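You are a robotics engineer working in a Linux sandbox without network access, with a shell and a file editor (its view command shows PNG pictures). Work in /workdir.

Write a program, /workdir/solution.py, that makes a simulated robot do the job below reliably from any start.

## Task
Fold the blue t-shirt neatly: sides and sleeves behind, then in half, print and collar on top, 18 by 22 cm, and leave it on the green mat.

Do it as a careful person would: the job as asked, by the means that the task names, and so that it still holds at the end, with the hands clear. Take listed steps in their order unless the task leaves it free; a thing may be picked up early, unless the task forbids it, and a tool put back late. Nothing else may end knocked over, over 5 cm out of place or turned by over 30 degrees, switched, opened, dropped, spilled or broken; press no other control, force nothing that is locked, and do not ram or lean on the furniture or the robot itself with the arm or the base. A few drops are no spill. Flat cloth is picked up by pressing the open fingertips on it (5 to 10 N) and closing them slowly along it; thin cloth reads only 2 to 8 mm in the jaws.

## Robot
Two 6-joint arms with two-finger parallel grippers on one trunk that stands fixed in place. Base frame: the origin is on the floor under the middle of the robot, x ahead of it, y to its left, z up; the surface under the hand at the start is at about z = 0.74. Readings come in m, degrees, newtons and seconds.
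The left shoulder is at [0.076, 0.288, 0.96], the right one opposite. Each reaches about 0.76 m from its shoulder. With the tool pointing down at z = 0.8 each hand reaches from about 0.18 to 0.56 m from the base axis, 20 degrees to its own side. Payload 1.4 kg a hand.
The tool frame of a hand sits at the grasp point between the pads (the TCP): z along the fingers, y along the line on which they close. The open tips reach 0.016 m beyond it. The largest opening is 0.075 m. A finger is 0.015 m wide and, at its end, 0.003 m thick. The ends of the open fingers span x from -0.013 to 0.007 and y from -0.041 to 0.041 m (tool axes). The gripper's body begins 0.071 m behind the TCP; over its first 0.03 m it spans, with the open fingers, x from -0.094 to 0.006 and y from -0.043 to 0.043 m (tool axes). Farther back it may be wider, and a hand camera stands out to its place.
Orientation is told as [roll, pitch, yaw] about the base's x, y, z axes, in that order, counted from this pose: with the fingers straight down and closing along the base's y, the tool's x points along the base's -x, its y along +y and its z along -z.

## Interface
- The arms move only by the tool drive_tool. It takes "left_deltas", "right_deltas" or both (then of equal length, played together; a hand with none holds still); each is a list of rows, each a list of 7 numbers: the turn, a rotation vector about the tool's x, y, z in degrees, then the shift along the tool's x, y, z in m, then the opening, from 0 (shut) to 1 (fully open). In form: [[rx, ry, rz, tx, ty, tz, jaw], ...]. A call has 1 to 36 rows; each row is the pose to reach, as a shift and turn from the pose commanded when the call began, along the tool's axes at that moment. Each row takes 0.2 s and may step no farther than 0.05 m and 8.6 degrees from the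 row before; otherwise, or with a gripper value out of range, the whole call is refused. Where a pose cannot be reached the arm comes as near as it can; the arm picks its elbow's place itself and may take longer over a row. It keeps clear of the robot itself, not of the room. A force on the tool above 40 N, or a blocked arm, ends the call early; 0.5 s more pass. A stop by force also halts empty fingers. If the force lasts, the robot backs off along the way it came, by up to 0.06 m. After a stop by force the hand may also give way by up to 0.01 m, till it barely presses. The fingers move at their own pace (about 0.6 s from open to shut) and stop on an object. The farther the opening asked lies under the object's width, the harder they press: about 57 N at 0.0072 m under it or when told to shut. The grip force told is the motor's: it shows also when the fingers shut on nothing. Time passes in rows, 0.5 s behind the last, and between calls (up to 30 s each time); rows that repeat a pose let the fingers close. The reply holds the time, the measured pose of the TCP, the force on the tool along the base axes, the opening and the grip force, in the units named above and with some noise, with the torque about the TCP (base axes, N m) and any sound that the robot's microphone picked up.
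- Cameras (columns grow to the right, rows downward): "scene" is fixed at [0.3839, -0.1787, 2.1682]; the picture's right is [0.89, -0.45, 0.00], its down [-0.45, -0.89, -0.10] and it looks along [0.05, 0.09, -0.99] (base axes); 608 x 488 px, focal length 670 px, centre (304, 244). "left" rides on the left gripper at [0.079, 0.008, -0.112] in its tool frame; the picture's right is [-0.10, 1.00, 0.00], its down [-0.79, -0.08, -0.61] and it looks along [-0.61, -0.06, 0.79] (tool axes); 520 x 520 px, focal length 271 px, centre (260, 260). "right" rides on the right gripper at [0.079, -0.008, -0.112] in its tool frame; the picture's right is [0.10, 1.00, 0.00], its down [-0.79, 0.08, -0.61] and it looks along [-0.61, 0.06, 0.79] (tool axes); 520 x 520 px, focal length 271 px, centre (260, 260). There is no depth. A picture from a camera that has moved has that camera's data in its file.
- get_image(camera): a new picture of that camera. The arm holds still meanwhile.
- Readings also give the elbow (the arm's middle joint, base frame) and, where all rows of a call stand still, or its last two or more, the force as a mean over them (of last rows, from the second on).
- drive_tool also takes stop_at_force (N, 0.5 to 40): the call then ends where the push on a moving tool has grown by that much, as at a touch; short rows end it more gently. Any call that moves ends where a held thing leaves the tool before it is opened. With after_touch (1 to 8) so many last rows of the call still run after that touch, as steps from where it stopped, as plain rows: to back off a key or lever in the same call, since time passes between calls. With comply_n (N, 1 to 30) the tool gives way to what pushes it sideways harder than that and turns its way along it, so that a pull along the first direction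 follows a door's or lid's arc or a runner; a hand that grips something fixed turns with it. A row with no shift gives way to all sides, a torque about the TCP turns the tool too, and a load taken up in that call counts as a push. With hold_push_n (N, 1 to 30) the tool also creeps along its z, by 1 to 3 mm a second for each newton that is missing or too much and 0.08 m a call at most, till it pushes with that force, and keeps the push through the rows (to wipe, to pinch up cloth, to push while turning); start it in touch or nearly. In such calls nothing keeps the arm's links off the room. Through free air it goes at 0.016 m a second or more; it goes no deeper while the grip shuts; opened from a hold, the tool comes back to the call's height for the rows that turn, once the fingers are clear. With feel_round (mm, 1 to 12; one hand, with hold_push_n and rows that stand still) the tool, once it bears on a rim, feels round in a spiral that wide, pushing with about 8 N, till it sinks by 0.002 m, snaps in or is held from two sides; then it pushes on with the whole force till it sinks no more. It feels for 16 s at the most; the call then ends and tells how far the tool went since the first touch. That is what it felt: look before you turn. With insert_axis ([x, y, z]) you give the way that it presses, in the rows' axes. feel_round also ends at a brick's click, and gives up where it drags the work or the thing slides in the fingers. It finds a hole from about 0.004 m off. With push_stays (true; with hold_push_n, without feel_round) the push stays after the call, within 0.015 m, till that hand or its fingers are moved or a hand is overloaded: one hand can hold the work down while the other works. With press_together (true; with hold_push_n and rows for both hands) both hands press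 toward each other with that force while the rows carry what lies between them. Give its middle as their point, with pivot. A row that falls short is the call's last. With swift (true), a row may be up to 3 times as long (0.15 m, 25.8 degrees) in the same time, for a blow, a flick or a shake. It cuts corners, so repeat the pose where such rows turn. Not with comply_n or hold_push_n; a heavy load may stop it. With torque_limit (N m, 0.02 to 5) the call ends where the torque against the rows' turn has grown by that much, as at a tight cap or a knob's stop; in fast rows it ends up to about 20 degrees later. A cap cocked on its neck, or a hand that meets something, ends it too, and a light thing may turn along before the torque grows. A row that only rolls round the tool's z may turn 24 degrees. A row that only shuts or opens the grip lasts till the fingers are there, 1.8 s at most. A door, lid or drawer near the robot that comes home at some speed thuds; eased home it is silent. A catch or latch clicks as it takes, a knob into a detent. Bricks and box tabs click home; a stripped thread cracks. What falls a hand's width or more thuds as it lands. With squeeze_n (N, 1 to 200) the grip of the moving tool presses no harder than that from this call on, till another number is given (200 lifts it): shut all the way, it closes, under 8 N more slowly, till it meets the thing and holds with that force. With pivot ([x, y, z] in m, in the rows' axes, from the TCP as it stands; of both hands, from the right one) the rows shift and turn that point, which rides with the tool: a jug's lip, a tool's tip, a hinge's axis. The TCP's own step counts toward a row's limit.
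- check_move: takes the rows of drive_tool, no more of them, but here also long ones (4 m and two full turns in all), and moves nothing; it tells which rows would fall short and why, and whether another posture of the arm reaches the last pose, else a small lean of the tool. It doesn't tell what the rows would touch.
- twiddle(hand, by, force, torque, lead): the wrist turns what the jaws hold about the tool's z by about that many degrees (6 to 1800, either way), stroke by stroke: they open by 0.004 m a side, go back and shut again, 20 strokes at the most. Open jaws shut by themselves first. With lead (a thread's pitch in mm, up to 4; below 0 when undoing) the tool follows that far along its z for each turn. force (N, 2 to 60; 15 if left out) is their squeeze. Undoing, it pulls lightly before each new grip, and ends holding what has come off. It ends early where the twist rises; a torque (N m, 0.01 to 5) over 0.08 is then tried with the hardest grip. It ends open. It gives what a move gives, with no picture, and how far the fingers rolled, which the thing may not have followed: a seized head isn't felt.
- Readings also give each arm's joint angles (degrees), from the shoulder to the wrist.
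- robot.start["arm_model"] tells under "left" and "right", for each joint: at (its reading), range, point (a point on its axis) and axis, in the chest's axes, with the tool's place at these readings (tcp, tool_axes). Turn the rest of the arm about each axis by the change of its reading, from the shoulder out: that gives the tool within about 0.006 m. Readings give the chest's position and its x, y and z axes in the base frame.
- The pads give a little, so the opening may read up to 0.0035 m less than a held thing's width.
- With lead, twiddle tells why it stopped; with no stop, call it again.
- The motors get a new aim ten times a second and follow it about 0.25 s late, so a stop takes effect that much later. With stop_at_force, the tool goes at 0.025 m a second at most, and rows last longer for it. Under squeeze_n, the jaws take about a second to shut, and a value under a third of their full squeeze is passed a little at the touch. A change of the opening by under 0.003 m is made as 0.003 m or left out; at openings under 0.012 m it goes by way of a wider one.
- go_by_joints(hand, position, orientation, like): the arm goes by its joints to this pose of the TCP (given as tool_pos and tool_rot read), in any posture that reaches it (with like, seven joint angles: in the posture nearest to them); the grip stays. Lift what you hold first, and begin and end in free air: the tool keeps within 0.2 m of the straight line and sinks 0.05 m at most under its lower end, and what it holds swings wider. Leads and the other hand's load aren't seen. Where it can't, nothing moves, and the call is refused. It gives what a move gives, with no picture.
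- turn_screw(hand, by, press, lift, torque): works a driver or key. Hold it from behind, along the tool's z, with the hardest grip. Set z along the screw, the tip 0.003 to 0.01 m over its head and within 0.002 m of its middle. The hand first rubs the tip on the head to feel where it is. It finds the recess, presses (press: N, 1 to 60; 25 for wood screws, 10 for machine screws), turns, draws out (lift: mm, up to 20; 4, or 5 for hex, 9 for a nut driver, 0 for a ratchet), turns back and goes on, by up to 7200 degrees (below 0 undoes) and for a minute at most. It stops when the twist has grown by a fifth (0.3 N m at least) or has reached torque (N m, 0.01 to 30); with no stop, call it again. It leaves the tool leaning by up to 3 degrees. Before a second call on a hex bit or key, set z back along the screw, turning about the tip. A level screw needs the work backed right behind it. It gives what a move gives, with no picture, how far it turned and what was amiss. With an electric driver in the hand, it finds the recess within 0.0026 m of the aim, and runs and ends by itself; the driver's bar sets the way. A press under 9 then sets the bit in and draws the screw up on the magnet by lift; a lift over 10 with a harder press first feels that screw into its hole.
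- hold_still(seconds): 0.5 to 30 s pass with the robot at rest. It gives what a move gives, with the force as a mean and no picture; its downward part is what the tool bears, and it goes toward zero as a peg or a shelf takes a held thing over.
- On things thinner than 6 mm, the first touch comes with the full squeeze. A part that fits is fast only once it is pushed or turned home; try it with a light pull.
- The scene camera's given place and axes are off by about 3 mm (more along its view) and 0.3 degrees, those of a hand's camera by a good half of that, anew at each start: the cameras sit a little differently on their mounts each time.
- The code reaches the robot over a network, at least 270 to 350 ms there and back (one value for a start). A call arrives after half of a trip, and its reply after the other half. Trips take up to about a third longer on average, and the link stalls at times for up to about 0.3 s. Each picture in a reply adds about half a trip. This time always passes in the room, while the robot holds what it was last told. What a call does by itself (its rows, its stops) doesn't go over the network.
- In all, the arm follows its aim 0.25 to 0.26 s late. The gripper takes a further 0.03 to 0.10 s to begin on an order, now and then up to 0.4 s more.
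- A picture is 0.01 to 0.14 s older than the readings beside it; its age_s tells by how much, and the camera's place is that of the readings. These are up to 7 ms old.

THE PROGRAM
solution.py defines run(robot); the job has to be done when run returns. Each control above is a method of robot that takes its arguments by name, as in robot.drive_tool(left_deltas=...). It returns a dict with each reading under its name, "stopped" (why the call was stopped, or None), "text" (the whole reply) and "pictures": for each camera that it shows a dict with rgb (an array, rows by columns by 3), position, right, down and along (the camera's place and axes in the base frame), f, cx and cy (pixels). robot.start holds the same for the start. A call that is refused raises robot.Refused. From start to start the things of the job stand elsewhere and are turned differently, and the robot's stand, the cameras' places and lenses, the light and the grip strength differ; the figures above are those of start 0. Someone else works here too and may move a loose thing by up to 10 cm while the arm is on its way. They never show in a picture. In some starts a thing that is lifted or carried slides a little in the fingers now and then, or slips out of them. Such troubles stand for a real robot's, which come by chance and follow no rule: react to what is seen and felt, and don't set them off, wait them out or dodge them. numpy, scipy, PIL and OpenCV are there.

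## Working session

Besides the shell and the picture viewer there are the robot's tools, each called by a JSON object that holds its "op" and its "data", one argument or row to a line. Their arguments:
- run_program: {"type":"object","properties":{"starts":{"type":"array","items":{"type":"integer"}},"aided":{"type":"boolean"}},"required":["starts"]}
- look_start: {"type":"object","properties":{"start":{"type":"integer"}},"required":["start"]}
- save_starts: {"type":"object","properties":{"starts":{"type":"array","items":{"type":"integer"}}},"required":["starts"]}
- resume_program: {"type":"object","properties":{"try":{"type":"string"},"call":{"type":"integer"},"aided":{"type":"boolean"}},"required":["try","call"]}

Start 0 reads:
time_s: 0.0
left_tool_pos: [0.3236, 0.0806, 0.9552]
left_tool_rot: [-0.9, -0.3, -0.4]
left_contact_force: [0.0, -0.2, 0.2]
left_moment: [0.0, -0.01, 0.0]
left_finger_gap: 0.0749
left_gripper_force: 0.1
left_joint angles: [35.3, 22.9, 0.0, 82.6, 73.8, 89.5, 34.9]
left_elbow: [0.1601, 0.2289, 1.203]
right_tool_pos: [0.3541, -0.1751, 0.9532]
right_tool_rot: [0.4, 0.0, 0.0]
right_contact_force: [-1.0, -0.4, -0.8]
right_moment: [0.04, -0.01, 0.02]
right_finger_gap: 0.0749
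right_gripper_force: 0.1
right_joint angles: [20.1, 19.4, 0.0, 87.9, 72.5, 89.6, 20.1]
right_elbow: [0.1611, -0.263, 1.209]
chest position: [-0.0001, -0.0, 0.9599]
chest axes: [[1.0, -0.0002, 0.0], [0.0002, 1.0, 0.0], [0.0, 0.0, 1.0]]
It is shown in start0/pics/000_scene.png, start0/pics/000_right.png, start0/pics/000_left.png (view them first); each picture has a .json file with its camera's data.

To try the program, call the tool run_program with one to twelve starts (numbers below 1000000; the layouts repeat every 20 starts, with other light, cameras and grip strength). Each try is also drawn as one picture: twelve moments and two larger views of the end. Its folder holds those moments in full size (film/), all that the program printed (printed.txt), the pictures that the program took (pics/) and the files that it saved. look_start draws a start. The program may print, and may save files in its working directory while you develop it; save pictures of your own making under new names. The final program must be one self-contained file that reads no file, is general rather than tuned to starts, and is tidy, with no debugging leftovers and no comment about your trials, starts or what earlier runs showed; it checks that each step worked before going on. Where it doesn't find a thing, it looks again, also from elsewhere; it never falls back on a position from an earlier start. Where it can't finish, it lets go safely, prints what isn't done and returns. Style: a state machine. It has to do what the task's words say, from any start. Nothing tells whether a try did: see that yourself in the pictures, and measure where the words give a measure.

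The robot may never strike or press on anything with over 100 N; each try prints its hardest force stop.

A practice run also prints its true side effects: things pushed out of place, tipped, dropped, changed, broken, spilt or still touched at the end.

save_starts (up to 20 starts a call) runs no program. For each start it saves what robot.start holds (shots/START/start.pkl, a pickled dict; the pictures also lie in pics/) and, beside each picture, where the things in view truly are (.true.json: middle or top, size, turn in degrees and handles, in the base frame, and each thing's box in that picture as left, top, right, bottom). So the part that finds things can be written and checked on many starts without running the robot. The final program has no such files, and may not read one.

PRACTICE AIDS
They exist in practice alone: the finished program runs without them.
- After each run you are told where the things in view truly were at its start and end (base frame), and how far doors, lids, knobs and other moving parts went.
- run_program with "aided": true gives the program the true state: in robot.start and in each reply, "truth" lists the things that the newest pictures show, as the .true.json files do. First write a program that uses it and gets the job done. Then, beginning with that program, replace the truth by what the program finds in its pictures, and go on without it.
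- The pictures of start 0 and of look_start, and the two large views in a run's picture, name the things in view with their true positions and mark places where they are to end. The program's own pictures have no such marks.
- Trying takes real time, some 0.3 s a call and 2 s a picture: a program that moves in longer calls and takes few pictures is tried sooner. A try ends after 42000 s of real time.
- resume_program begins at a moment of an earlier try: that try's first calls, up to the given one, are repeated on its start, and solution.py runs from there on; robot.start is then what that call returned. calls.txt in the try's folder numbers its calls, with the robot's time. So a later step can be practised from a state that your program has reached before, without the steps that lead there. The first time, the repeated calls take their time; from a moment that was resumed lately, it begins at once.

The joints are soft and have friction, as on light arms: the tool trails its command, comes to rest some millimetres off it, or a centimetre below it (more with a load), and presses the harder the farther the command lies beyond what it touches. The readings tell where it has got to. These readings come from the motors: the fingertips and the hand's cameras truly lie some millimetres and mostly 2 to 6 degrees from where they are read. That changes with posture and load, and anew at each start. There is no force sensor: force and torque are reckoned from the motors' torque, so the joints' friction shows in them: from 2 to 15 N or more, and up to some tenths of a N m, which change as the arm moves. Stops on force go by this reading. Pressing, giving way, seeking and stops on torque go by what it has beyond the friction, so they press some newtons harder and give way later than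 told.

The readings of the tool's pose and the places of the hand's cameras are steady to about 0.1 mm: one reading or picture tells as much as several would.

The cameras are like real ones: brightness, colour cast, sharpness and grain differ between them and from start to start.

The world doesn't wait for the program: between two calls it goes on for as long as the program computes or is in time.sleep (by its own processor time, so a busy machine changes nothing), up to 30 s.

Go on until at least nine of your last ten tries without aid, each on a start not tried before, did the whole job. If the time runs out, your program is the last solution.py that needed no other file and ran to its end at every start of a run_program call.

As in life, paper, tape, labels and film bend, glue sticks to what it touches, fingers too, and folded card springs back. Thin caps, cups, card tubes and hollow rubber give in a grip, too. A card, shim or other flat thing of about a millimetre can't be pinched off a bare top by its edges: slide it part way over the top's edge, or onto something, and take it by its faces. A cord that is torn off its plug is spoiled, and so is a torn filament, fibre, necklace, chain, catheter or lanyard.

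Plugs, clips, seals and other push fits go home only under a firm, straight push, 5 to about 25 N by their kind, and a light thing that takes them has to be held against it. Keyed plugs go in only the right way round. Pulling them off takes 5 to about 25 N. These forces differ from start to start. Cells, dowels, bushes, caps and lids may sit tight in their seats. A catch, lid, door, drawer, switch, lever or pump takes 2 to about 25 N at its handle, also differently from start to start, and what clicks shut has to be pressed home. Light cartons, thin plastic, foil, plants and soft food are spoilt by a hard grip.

```bash
cd /workdir && ls -laR . | head -50 && cat start0/pics/*.json; nproc; python3 -c "import sys; print(sys.version)"; pip list 2>/dev/null
```

```text
.:
total 16
drwxr-xr-x  4 agent agent 4096 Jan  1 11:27 .
drwxr-xr-x 22 root  root  4096 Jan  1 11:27 ..
drwxr-xr-x  2 agent agent 4096 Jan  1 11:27 pics
drwxr-xr-x  3 agent agent 4096 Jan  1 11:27 start0

./pics:
total 8
drwxr-xr-x 2 agent agent 4096 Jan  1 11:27 .
drwxr-xr-x 4 agent agent 4096 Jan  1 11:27 ..

./start0:
total 12
drwxr-xr-x 3 agent agent 4096 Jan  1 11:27 .
drwxr-xr-x 4 agent agent 4096 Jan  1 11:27 ..
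drwxr-xr-x 2 agent agent 4096 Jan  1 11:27 pics

./start0/pics:
total 968
drwxr-xr-x 2 agent agent   4096 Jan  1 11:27 .
drwxr-xr-x 3 agent agent   4096 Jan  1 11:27 ..
-rw-r--r-- 1 agent agent    198 Jan  1  1970 000_left.json
-rw-r--r-- 1 agent agent 292001 Jan  1  1970 000_left.png
-rw-r--r-- 1 agent agent    195 Jan  1  1970 000_right.json
-rw-r--r-- 1 agent agent 292887 Jan  1  1970 000_right.png
-rw-r--r-- 1 agent agent    197 Jan  1  1970 000_scene.json
-rw-r--r-- 1 agent agent 379791 Jan  1  1970 000_scene.png
{"position": [0.2445, 0.0905, 1.067], "right": [0.1049, 0.9944, -0.0137], "down": [0.783, -0.0741, 0.6176], "along": [0.6131, -0.0755, -0.7864], "f": 271.2, "cx": 260.0, "cy": 260.0, "age_s": 0.033}{"position": [0.2759, -0.1843, 1.0657], "right": [-0.0975, 0.9953, 0.008], "down": [0.7864, 0.0722, 0.6135], "along": [0.61, 0.0661, -0.7896], "f": 271.2, "cx": 260.0, "cy": 260.0, "age_s": 0.04}{"position": [0.3839, -0.1787, 2.1682], "right": [0.8923, -0.4514, 0.0], "down": [-0.4491, -0.8878, -0.1009], "along": [0.0455, 0.09, -0.9949], "f": 670.4, "cx": 304.0, "cy": 244.0, "age_s": 0.043}2
3.13.15 (main, Aug  5 2026, 12:25:43) [GCC 15.3.0]
```

View /workdir/start0/pics/000_scene.png

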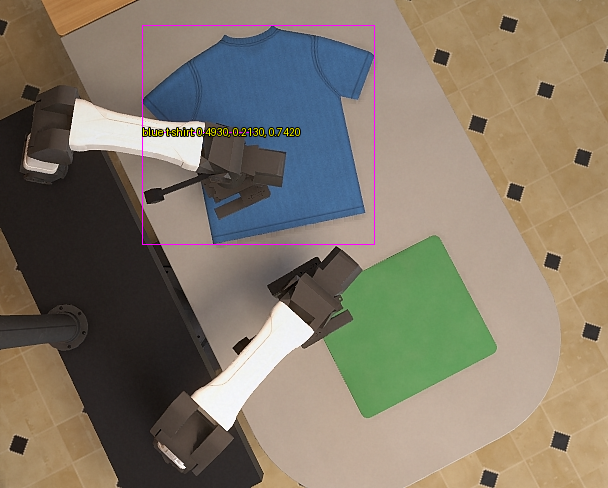

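View /workdir/start0/pics/000_right.png

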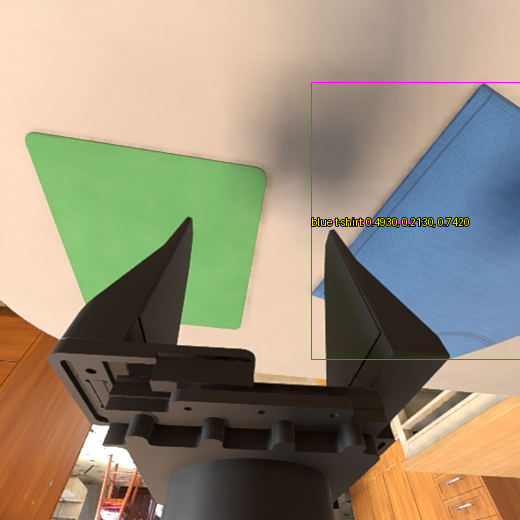

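View /workdir/start0/pics/000_left.png

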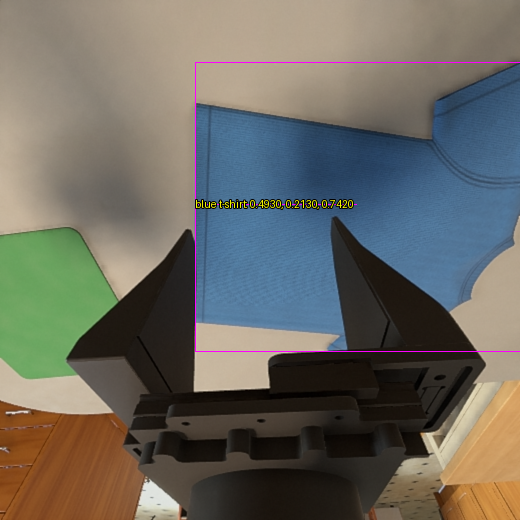

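{"op": "save_starts", "data": {
  "starts": [0,1,2,3,4,5,6,7,8,9,10,11,12,13,14,15,16,17,18,19]
}}

```text
shots/0: start.pkl, pics/000_scene.true.json, pics/000_right.true.json, pics/000_left.true.json
shots/1: start.pkl, pics/000_scene.true.json, pics/000_right.true.json, pics/000_left.true.json
shots/2: start.pkl, pics/000_scene.true.json, pics/000_right.true.json, pics/000_left.true.json
shots/3: start.pkl, pics/000_scene.true.json, pics/000_right.true.json, pics/000_left.true.json
shots/4: start.pkl, pics/000_scene.true.json, pics/000_right.true.json, pics/000_left.true.json
shots/5: start.pkl, pics/000_scene.true.json, pics/000_right.true.json, pics/000_left.true.json
shots/6: start.pkl, pics/000_scene.true.json, pics/000_right.true.json, pics/000_left.true.json
shots/7: start.pkl, pics/000_scene.true.json, pics/000_right.true.json, pics/000_left.true.json
shots/8: start.pkl, pics/000_scene.true.json, pics/000_right.true.json, pics/000_left.true.json
shots/9: start.pkl, pics/000_scene.true.json, pics/000_right.true.json, pics/000_left.true.json
shots/10: start.pkl, pics/000_scene.true.json, pics/000_right.true.json, pics/000_left.true.json
shots/11: start.pkl, pics/000_scene.true.json, pics/000_right.true.json, pics/000_left.true.json
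shots/12: start.pkl, pics/000_scene.true.json, pics/000_right.true.json, pics/000_left.true.json
shots/13: start.pkl, pics/000_scene.true.json, pics/000_right.true.json, pics/000_left.true.json
shots/14: start.pkl, pics/000_scene.true.json, pics/000_right.true.json, pics/000_left.true.json
shots/15: start.pkl, pics/000_scene.true.json, pics/000_right.true.json, pics/000_left.true.json
shots/16: start.pkl, pics/000_scene.true.json, pics/000_right.true.json, pics/000_left.true.json
shots/17: start.pkl, pics/000_scene.true.json, pics/000_right.true.json, pics/000_left.true.json
shots/18: start.pkl, pics/000_scene.true.json, pics/000_right.true.json, pics/000_left.true.json
shots/19: start.pkl, pics/000_scene.true.json, pics/000_right.true.json, pics/000_left.true.json
```

```bash
cd /workdir && ls shots/0 shots/0/pics && cat shots/0/pics/000_scene.true.json && python3 -c "
import pickle, pprint
d=pickle.load(open('shots/0/start.pkl','rb'))
for k,v in d.items():
    if k=='pictures':
        for c,p in v.items():
            print(c,{kk:(vv if kk!='rgb' else vv.shape) for kk,vv in p.items()})
    else:
        print(k, end=': '); pprint.pprint(v, width=200)
"
python3 -c "
import cv2, numpy as np
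ims=[cv2.imread(f'shots/{i}/pics/000_scene.png') for i in range(20)]
print([i.shape for i in ims])
for k in range(2):
    sub=[cv2.resize(im,(456,366)) for im in ims[k*10:k*10+10]]
    for j,s in enumerate(sub): cv2.putText(s,str(k*10+j),(5,25),0,0.9,(0,0,255),2)
    sub+= [np.zeros_like(sub[0])]*2
    cv2.imwrite(f'pics/mont{k}.png',np.vstack([np.hstack(sub[r*4:r*4+4]) for r in range(3)]))
"; python3 -c "
import importlib
for m in ['numpy','scipy','cv2','PIL','mujoco','matplotlib','numba','torch','sklearn','skimage']:
    try: print(m, importlib.import_module(m).__version__)
    except Exception as e: print(m,'no')
"; which gcc g++ cc
```

```text
shots/0:
pics
start.pkl

shots/0/pics:
000_left.json
000_left.png
000_left.true.json
000_right.json
000_right.png
000_right.true.json
000_scene.json
000_scene.png
000_scene.true.json
{"time_s": 0.0, "things": [{"name": "green mat", "top": [0.55, -0.302, 0.743], "size": [0.28, 0.32], "yaw": -90.0}, {"name": "blue t-shirt", "centre": [0.493, 0.213, 0.742], "corners": [[0.766, 0.257, 0.743], [0.279, 0.39, 0.743], [0.271, 0.033, 0.742], [0.593, -0.054, 0.742]], "top_z": 0.748, "own_corners": [[0.593, -0.054, 0.742], [0.271, 0.033, 0.742], [0.279, 0.39, 0.743], [0.766, 0.257, 0.743]], "lies_open": 1.0, "neck": [0.546, 0.408, 0.742], "box": [142, 25, 374, 244]}]}stopped: None
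text: ('time_s: 0.0\n'
 'left_tool_pos: [0.3236, 0.0806, 0.9552]\n'
 'left_tool_rot: [-0.9, -0.3, -0.4]\n'
 'left_contact_force: [0.0, -0.2, 0.2]\n'
 'left_moment: [0.0, -0.01, 0.0]\n'
 'left_finger_gap: 0.0749\n'
 'left_gripper_force: 0.1\n'
 'left_joint angles: [35.3, 22.9, 0.0, 82.6, 73.8, 89.5, 34.9]\n'
 'left_elbow: [0.1601, 0.2289, 1.203]\n'
 'right_tool_pos: [0.3541, -0.1751, 0.9532]\n'
 'right_tool_rot: [0.4, 0.0, 0.0]\n'
 'right_contact_force: [-1.0, -0.4, -0.8]\n'
 'right_moment: [0.04, -0.01, 0.02]\n'
 'right_finger_gap: 0.0749\n'
 'right_gripper_force: 0.1\n'
 'right_joint angles: [20.1, 19.4, 0.0, 87.9, 72.5, 89.6, 20.1]\n'
 'right_elbow: [0.1611, -0.263, 1.209]\n'
 'chest position: [-0.0001, -0.0, 0.9599]\n'
 'chest axes: [[1.0, -0.0002, 0.0], [0.0002, 1.0, 0.0], [0.0, 0.0, 1.0]]')
time_s: 0.0
left_tool_pos: [0.3236, 0.0806, 0.9552]
left_tool_rot: [-0.9, -0.3, -0.4]
left_contact_force: [0.0, -0.2, 0.2]
left_moment: [0.0, -0.01, 0.0]
left_finger_gap: 0.0749
left_gripper_force: 0.1
left_joint angles: [35.3, 22.9, 0.0, 82.6, 73.8, 89.5, 34.9]
left_elbow: [0.1601, 0.2289, 1.203]
right_tool_pos: [0.3541, -0.1751, 0.9532]
right_tool_rot: [0.4, 0.0, 0.0]
right_contact_force: [-1.0, -0.4, -0.8]
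right_moment: [0.04, -0.01, 0.02]
right_finger_gap: 0.0749
right_gripper_force: 0.1
right_joint angles: [20.1, 19.4, 0.0, 87.9, 72.5, 89.6, 20.1]
right_elbow: [0.1611, -0.263, 1.209]
chest position: [-0.0001, -0.0, 0.9599]
chest axes: [[1.0, -0.0002, 0.0], [0.0002, 1.0, 0.0], [0.0, 0.0, 1.0]]
scene {'position': array([ 0.3839, -0.1787,  2.1682]), 'right': array([ 0.8923, -0.4514,  0.    ]), 'down': array([-0.4491, -0.8878, -0.1009]), 'along': array([ 0.0455,  0.09  , -0.9949]), 'f': 670.4, 'cx': 304.0, 'cy': 244.0, 'age_s': 0.043, 'rgb': (488, 608, 3)}
right {'position': array([ 0.2759, -0.1843,  1.0657]), 'right': array([-0.0975,  0.9953,  0.008 ]), 'down': array([0.7864, 0.0722, 0.6135]), 'along': array([ 0.61  ,  0.0661, -0.7896]), 'f': 271.2, 'cx': 260.0, 'cy': 260.0, 'age_s': 0.04, 'rgb': (520, 520, 3)}
left {'position': array([0.2445, 0.0905, 1.067 ]), 'right': array([ 0.1049,  0.9944, -0.0137]), 'down': array([ 0.783 , -0.0741,  0.6176]), 'along': array([ 0.6131, -0.0755, -0.7864]), 'f': 271.2, 'cx': 260.0, 'cy': 260.0, 'age_s': 0.033, 'rgb': (520, 520, 3)}
arm_model: {'left': {'at': [35.29, 22.92, 0.0, 82.56, 73.78, 89.47, 34.94],
          'axis': [[0.0, 0.0, -1.0], [0.5777, 0.8163, 0.0], [0.0, 0.0, 0.0], [0.5777, 0.8163, 0.0], [0.5777, 0.8163, 0.0], [0.8162, -0.5776, 0.0129], [-0.0053, 0.0149, 0.9999]],
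          'point': [[0.06, 0.3, -0.0409], [0.0763, 0.2884, 0.0], [0.0763, 0.2884, 0.0], [0.1602, 0.229, 0.2432], [0.366, 0.0834, 0.2356], [0.3991, 0.06, 0.1621], [0.367, 0.0823, 0.1263]],
          'range': [[-148.0, 173.0], [-88.0, 118.0], [0.0, 0.0], [2.0, 175.0], [-88.0, 88.0], [2.0, 178.0], [-118.0, 118.0]],
          'slides': [False, False, False, False, False, False, False],
          'tcp': [0.3237, 0.0806, -0.0049],
          'tool_axes': [[-1.0, 0.0061, -0.0053], [0.0062, 0.9999, -0.0149], [0.0053, -0.0149, -0.9999]]},
 'right': {'at': [20.13, 19.44, 0.0, 87.87, 72.5, 89.62, 20.08],
           'axis': [[0.0, 0.0, 1.0], [-0.3441, 0.9389, 0.0], [0.0, 0.0, 0.0], [-0.3441, 0.9389, 0.0], [-0.3441, 0.9389, 0.0], [-0.9389, -0.3441, -0.0033], [0.0008, 0.0074, -1.0]],
           'point': [[0.06, -0.3, -0.0409], [0.0788, -0.2931, 0.0], [0.0788, -0.2931, 0.0], [0.1613, -0.2629, 0.249], [0.3977, -0.1762, 0.2333], [0.435, -0.1626, 0.1595], [0.3979, -0.1759, 0.124]],
           'range': [[-148.0, 173.0], [-88.0, 118.0], [0.0, 0.0], [2.0, 175.0], [-88.0, 88.0], [2.0, 178.0], [-118.0, 118.0]],
           'slides': [False, False, False, False, False, False, False],
           'tcp': [0.354, -0.175, -0.007],
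           'tool_axes': [[-1.0, -0.0008, -0.0008], [-0.0008, 1.0, 0.0074], [0.0008, 0.0074, -1.0]]}}
[(488, 608, 3), (488, 608, 3), (488, 608, 3), (488, 608, 3), (488, 608, 3), (488, 608, 3), (488, 608, 3), (488, 608, 3), (488, 608, 3), (488, 608, 3), (488, 608, 3), (488, 608, 3), (488, 608, 3), (488, 608, 3), (488, 608, 3), (488, 608, 3), (488, 608, 3), (488, 608, 3), (488, 608, 3), (488, 608, 3)]
numpy 2.3.5
scipy 1.16.1
cv2 4.12.0
PIL 12.3.0
mujoco 3.10.0
matplotlib no
numba no
torch no
sklearn no
skimage nowhich: no gcc in (/usr/local/sbin:/usr/local/bin:/usr/sbin:/usr/bin:/sbin:/bin)
which: no g++ in (/usr/local/sbin:/usr/local/bin:/usr/sbin:/usr/bin:/sbin:/bin)
which: no cc in (/usr/local/sbin:/usr/local/bin:/usr/sbin:/usr/bin:/sbin:/bin)
```

View /workdir/pics/mont0.png

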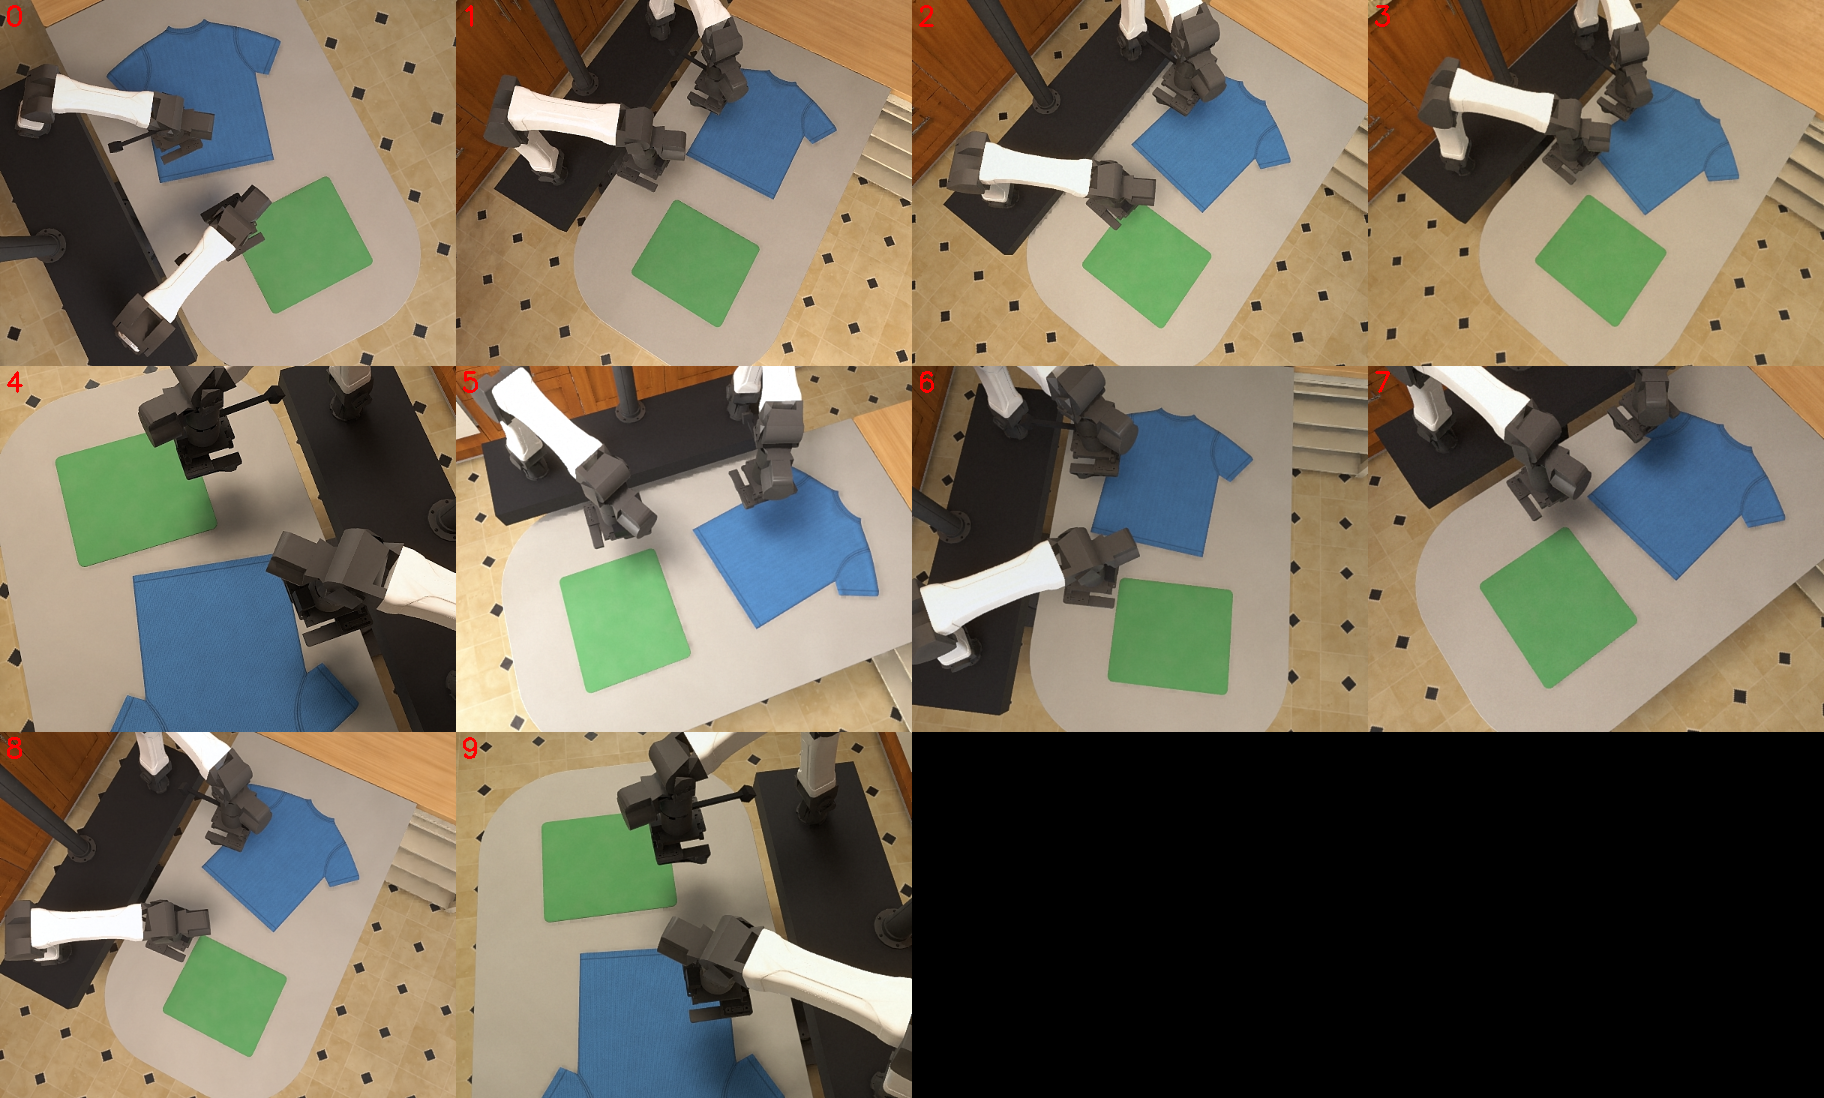

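View /workdir/pics/mont1.png

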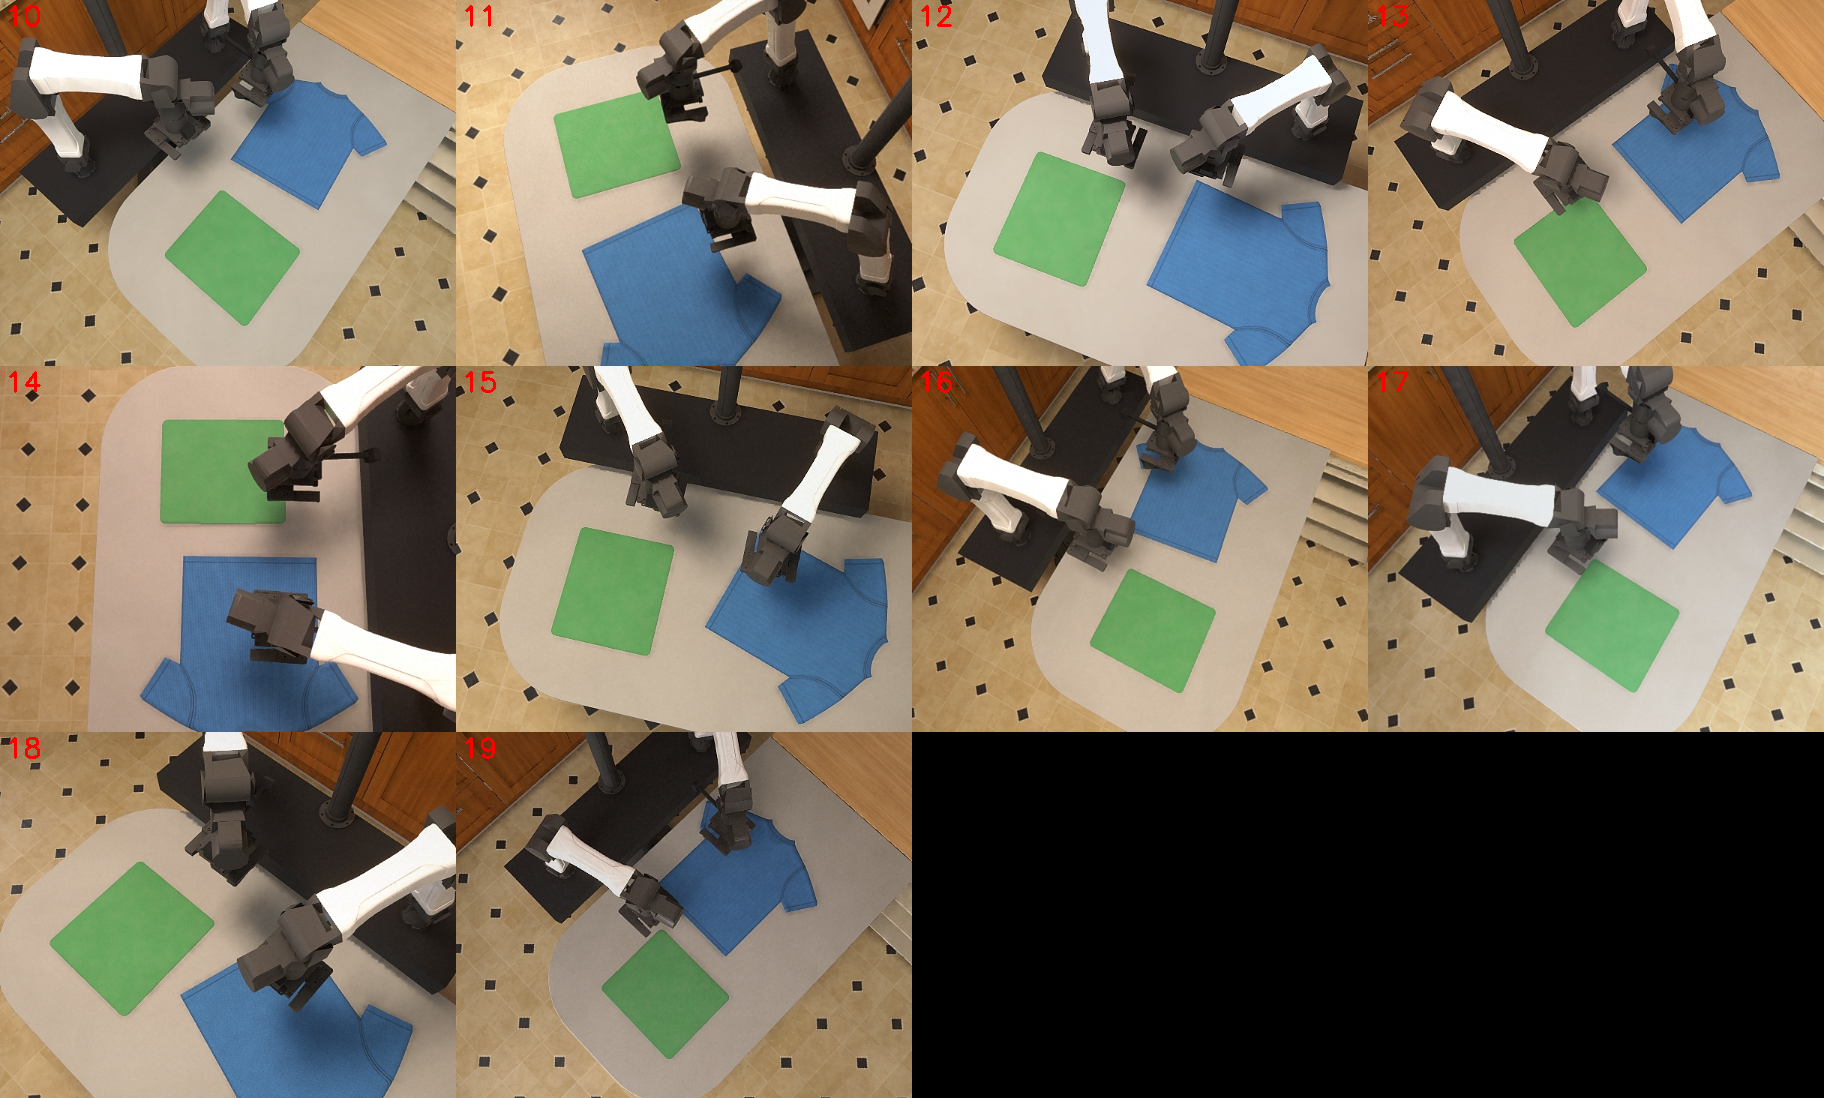

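```bash
cd /workdir && for i in $(seq 0 19); do python3 - <<EOF
import json,numpy as np,pickle
t=json.load(open('shots/$i/pics/000_scene.true.json'))
d=pickle.load(open('shots/$i/start.pkl','rb'))
print('---',$i, d['left_tool_pos'], d['right_tool_pos'], d['chest position'], np.round(d['pictures']['scene']['position'],2), d['pictures']['scene']['f'])
for th in t['things']:
    if th['name']=='blue t-shirt':
        oc=np.array(th['own_corners'])[:,:2]
        hem=(oc[0]+oc[1])/2; n=np.array(th['neck'][:2])
        a=n-hem
        print('  shirt c',th['centre'],'hemw %.3f span %.3f len %.3f dir %.1f'%(np.linalg.norm(oc[0]-oc[1]),np.linalg.norm(oc[2]-oc[3]),np.linalg.norm(a),np.degrees(np.arctan2(a[1],a[0]))), oc.tolist(), th['lies_open'], th['top_z'])
    else: print('  ',th)
EOF
done
```

```text
--- 0 [0.3236, 0.0806, 0.9552] [0.3541, -0.1751, 0.9532] [-0.0001, -0.0, 0.9599] [ 0.38 -0.18  2.17] 670.4
   {'name': 'green mat', 'top': [0.55, -0.302, 0.743], 'size': [0.28, 0.32], 'yaw': -90.0}
  shirt c [0.493, 0.213, 0.742] hemw 0.334 span 0.505 len 0.434 dir 74.8 [[0.593, -0.054], [0.271, 0.033], [0.279, 0.39], [0.766, 0.257]] 1.0 0.748
--- 1 [0.317, 0.103, 0.9537] [0.2848, -0.1745, 0.9901] [0.0001, -0.0001, 0.9598] [ 0.54 -0.35  1.78] 424.1
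   {'name': 'green mat', 'top': [0.55, -0.302, 0.743], 'size': [0.28, 0.32], 'yaw': -90.0}
  shirt c [0.503, 0.225, 0.742] hemw 0.333 span 0.505 len 0.435 dir 91.6 [[0.676, -0.002], [0.343, -0.011], [0.247, 0.333], [0.752, 0.347]] 1.0 0.748
--- 2 [0.2765, 0.1865, 1.0221] [0.3072, -0.1267, 0.9533] [0.0001, -0.0001, 0.9599] [ 0.47 -0.2   1.79] 430.0
   {'name': 'green mat', 'top': [0.5, -0.202, 0.743], 'size': [0.28, 0.32], 'yaw': -90.0}
  shirt c [0.424, 0.281, 0.742] hemw 0.333 span 0.504 len 0.434 dir 81.8 [[0.556, 0.028], [0.226, 0.076], [0.191, 0.431], [0.69, 0.359]] 1.0 0.748
--- 3 [0.3146, 0.1083, 0.9534] [0.312, -0.1163, 0.9534] [0.0001, 0.0002, 0.9601] [ 0.61 -0.35  1.75] 423.3
   {'name': 'green mat', 'top': [0.55, -0.252, 0.743], 'size': [0.28, 0.32], 'yaw': -90.0}
  shirt c [0.49, 0.208, 0.742] hemw 0.333 span 0.504 len 0.435 dir 74.1 [[0.586, -0.061], [0.266, 0.031], [0.279, 0.387], [0.764, 0.249]] 1.0 0.749
--- 4 [0.2557, 0.0934, 1.0079] [0.347, -0.2368, 0.9528] [0.0001, 0.0001, 0.9601] [0.47 0.18 1.78] 644.6
   {'name': 'green mat', 'top': [0.55, -0.302, 0.743], 'size': [0.28, 0.32], 'yaw': -90.0}
  shirt c [0.471, 0.142, 0.742] hemw 0.333 span 0.505 len 0.435 dir 81.9 [[0.603, -0.111], [0.273, -0.064], [0.237, 0.291], [0.737, 0.22]] 1.0 0.748
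--- 5 [0.3373, 0.2041, 0.9532] [0.3104, -0.122, 0.9536] [-0.0, 0.0, 0.9599] [ 0.74 -0.11  1.75] 499.5
   {'name': 'green mat', 'top': [0.5, -0.202, 0.743], 'size': [0.28, 0.32], 'yaw': -90.0}
  shirt c [0.447, 0.318, 0.742] hemw 0.333 span 0.505 len 0.434 dir 100.6 [[0.653, 0.121], [0.326, 0.06], [0.178, 0.384], [0.674, 0.477]] 1.0 0.748
--- 6 [0.2949, 0.1549, 1.0215] [0.313, -0.1125, 0.9834] [0.0, 0.0001, 0.96] [ 0.47 -0.23  1.79] 497.2
   {'name': 'green mat', 'top': [0.55, -0.202, 0.743], 'size': [0.28, 0.32], 'yaw': -90.0}
  shirt c [0.479, 0.271, 0.742] hemw 0.333 span 0.505 len 0.434 dir 83.4 [[0.618, 0.022], [0.287, 0.06], [0.241, 0.414], [0.743, 0.356]] 1.0 0.748
--- 7 [0.3265, 0.0795, 0.9526] [0.3459, -0.1901, 0.9527] [-0.0001, -0.0, 0.9599] [ 0.74 -0.33  1.75] 528.7
   {'name': 'green mat', 'top': [0.55, -0.302, 0.743], 'size': [0.28, 0.32], 'yaw': -90.0}
  shirt c [0.487, 0.184, 0.742] hemw 0.333 span 0.505 len 0.435 dir 98.1 [[0.685, -0.022], [0.355, -0.069], [0.221, 0.262], [0.721, 0.333]] 1.0 0.748
--- 8 [0.3319, 0.2069, 0.9754] [0.3168, -0.1031, 0.9533] [0.0, -0.0001, 0.9601] [ 0.52 -0.13  1.81] 431.9
   {'name': 'green mat', 'top': [0.55, -0.202, 0.743], 'size': [0.28, 0.32], 'yaw': -90.0}
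  shirt c [0.511, 0.318, 0.742] hemw 0.334 span 0.505 len 0.434 dir 73.5 [[0.605, 0.049], [0.285, 0.143], [0.301, 0.5], [0.785, 0.356]] 1.0 0.748
--- 9 [0.3189, 0.095, 0.9538] [0.3387, -0.2024, 0.9525] [-0.0001, 0.0001, 0.96] [0.43 0.25 1.75] 602.7
   {'name': 'green mat', 'top': [0.55, -0.302, 0.743], 'size': [0.28, 0.32], 'yaw': -90.0}
  shirt c [0.48, 0.168, 0.742] hemw 0.333 span 0.504 len 0.434 dir 85.9 [[0.63, -0.075], [0.298, -0.051], [0.237, 0.301], [0.74, 0.264]] 1.0 0.748
--- 10 [0.2972, 0.1521, 0.9784] [0.2524, -0.1005, 1.0054] [-0.0, -0.0, 0.9599] [ 0.63 -0.33  1.74] 431.1
   {'name': 'green mat', 'top': [0.55, -0.202, 0.743], 'size': [0.28, 0.32], 'yaw': -90.0}
  shirt c [0.484, 0.288, 0.742] hemw 0.333 span 0.505 len 0.434 dir 96.8 [[0.677, 0.078], [0.346, 0.038], [0.22, 0.372], [0.721, 0.432]] 1.0 0.748
--- 11 [0.3228, 0.0914, 0.9535] [0.3306, -0.2156, 0.9818] [-0.0, 0.0001, 0.9601] [0.55 0.38 2.07] 670.4
   {'name': 'green mat', 'top': [0.55, -0.302, 0.743], 'size': [0.28, 0.32], 'yaw': -90.0}
  shirt c [0.519, 0.19, 0.742] hemw 0.333 span 0.505 len 0.434 dir 98.8 [[0.719, -0.014], [0.39, -0.064], [0.252, 0.265], [0.751, 0.342]] 1.0 0.748
--- 12 [0.2594, 0.0825, 1.0156] [0.3022, -0.1404, 0.9972] [-0.0002, -0.0001, 0.96] [0.7  0.06 2.13] 670.4
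   {'name': 'green mat', 'top': [0.5, -0.252, 0.743], 'size': [0.28, 0.32], 'yaw': -90.0}
  shirt c [0.451, 0.288, 0.742] hemw 0.333 span 0.504 len 0.435 dir 84.3 [[0.593, 0.041], [0.262, 0.074], [0.211, 0.427], [0.713, 0.377]] 1.0 0.748
--- 13 [0.3232, 0.2199, 0.9526] [0.312, -0.1166, 0.9532] [-0.0002, 0.0001, 0.9601] [ 0.52 -0.16  1.8 ] 453.7
   {'name': 'green mat', 'top': [0.5, -0.202, 0.743], 'size': [0.28, 0.32], 'yaw': -90.0}
  shirt c [0.437, 0.328, 0.742] hemw 0.332 span 0.504 len 0.435 dir 92.5 [[0.613, 0.104], [0.281, 0.089], [0.18, 0.432], [0.684, 0.453]] 1.0 0.749
--- 14 [0.3491, 0.1899, 0.9531] [0.3172, -0.107, 0.9541] [0.0001, -0.0001, 0.9601] [0.48 0.17 1.79] 564.3
   {'name': 'green mat', 'top': [0.5, -0.202, 0.743], 'size': [0.28, 0.32], 'yaw': -90.0}
  shirt c [0.435, 0.254, 0.742] hemw 0.333 span 0.505 len 0.435 dir 89.3 [[0.599, 0.02], [0.266, 0.025], [0.184, 0.372], [0.689, 0.366]] 1.0 0.748
--- 15 [0.3507, 0.1817, 0.9527] [0.258, -0.0938, 1.0069] [0.0001, -0.0, 0.96] [0.74 0.06 2.13] 670.4
   {'name': 'green mat', 'top': [0.5, -0.202, 0.743], 'size': [0.28, 0.32], 'yaw': -90.0}
  shirt c [0.463, 0.34, 0.742] hemw 0.333 span 0.505 len 0.434 dir 71.6 [[0.548, 0.068], [0.232, 0.172], [0.26, 0.528], [0.739, 0.369]] 1.0 0.748
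--- 16 [0.3227, 0.0829, 0.9542] [0.2992, -0.2556, 0.9942] [-0.0001, -0.0001, 0.9599] [ 0.55 -0.44  1.78] 424.4
   {'name': 'green mat', 'top': [0.55, -0.352, 0.743], 'size': [0.28, 0.32], 'yaw': -90.0}
  shirt c [0.46, 0.148, 0.742] hemw 0.332 span 0.504 len 0.434 dir 95.2 [[0.647, -0.067], [0.316, -0.098], [0.199, 0.239], [0.701, 0.285]] 1.0 0.748
--- 17 [0.2781, 0.1848, 1.0123] [0.3038, -0.1285, 0.9532] [-0.0001, 0.0002, 0.9599] [ 0.53 -0.33  1.76] 440.9
   {'name': 'green mat', 'top': [0.5, -0.202, 0.743], 'size': [0.28, 0.32], 'yaw': -90.0}
  shirt c [0.409, 0.351, 0.742] hemw 0.333 span 0.505 len 0.434 dir 82.6 [[0.544, 0.1], [0.214, 0.143], [0.173, 0.497], [0.674, 0.432]] 1.0 0.75
--- 18 [0.3555, 0.1703, 0.9534] [0.2656, -0.0638, 0.9938] [0.0001, -0.0001, 0.96] [0.63 0.23 1.75] 570.5
   {'name': 'green mat', 'top': [0.5, -0.202, 0.743], 'size': [0.28, 0.32], 'yaw': -90.0}
  shirt c [0.446, 0.268, 0.742] hemw 0.333 span 0.505 len 0.434 dir 72.4 [[0.535, -0.003], [0.217, 0.097], [0.24, 0.454], [0.721, 0.301]] 1.0 0.748
--- 19 [0.3185, 0.096, 0.9541] [0.3293, -0.2175, 0.9922] [-0.0001, 0.0001, 0.9599] [ 0.59 -0.3   2.17] 581.3
   {'name': 'green mat', 'top': [0.55, -0.352, 0.743], 'size': [0.28, 0.32], 'yaw': -90.0}
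  shirt c [0.442, 0.102, 0.742] hemw 0.333 span 0.504 len 0.435 dir 89.5 [[0.607, -0.131], [0.274, -0.128], [0.191, 0.219], [0.695, 0.215]] 1.0 0.748
```

```bash
mkdir -p /workdir/dev && cd /workdir && cat > dev/common.py <<'EOF'
import numpy as np, cv2, pickle, json
from scipy.spatial.transform import Rotation as Rot
def load(i):
    d=pickle.load(open(f'/workdir/shots/{i}/start.pkl','rb'))
    t=json.load(open(f'/workdir/shots/{i}/pics/000_scene.true.json'))
    return d,{x['name']:x for x in t['things']}
def project(pic,P):
    d=np.asarray(P)-np.asarray(pic['position'])
    z=d@np.asarray(pic['along'])
    return np.stack([pic['cx']+pic['f']*(d@np.asarray(pic['right']))/z, pic['cy']+pic['f']*(d@np.asarray(pic['down']))/z],-1),z
def topdown(pic,x0=0.05,x1=0.95,y0=-0.65,y1=0.75,res=0.0015,z=0.742):
    # up = +x, left = +y
    xs=np.arange(x1,x0,-res); ys=np.arange(y1,y0,-res)
    X,Y=np.meshgrid(xs,ys,indexing='ij')
    uv,zz=project(pic,np.stack([X,Y,np.full_like(X,z)],-1))
    uv[zz<=0.01]=-10
    return cv2.remap(pic['rgb'],(uv[...,0]-0.5).astype(np.float32),(uv[...,1]-0.5).astype(np.float32),cv2.INTER_CUBIC)
def loadpic(path):
    p=json.load(open(path.replace('.png','.json')))
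    p['rgb']=cv2.imread(path)[...,::-1].copy()
    return p
EOF
python3 - <<'EOF'
import sys; sys.path.insert(0,'dev')
from common import *
out=[]
for i in [12,0,14,19]:
    d,t=load(i)
    im=topdown(d['pictures']['scene']).copy()
    for x in np.arange(0.1,0.95,0.1):
        r=int((0.95-x)/0.0015); cv2.line(im,(0,r),(15,r),(255,0,0),1); cv2.putText(im,'%.1f'%x,(15,r),0,0.4,(255,0,0))
    for y in np.arange(-0.6,0.75,0.1):
        c=int((0.75-y)/0.0015); cv2.line(im,(c,0),(c,15),(255,0,0),1); cv2.putText(im,'%.1f'%y,(c,25),0,0.4,(255,0,0))
    for p in t['blue t-shirt']['own_corners']+[t['blue t-shirt']['neck'],t['blue t-shirt']['centre'],t['green mat']['top']]:
        cv2.circle(im,(int((0.75-p[1])/0.0015),int((0.95-p[0])/0.0015)),3,(255,255,0),1)
    out.append(im)
cv2.imwrite('pics/td.png',np.vstack([np.hstack(out[:2]),np.hstack(out[2:])])[...,::-1])
EOF
```

```text
(no output)
```

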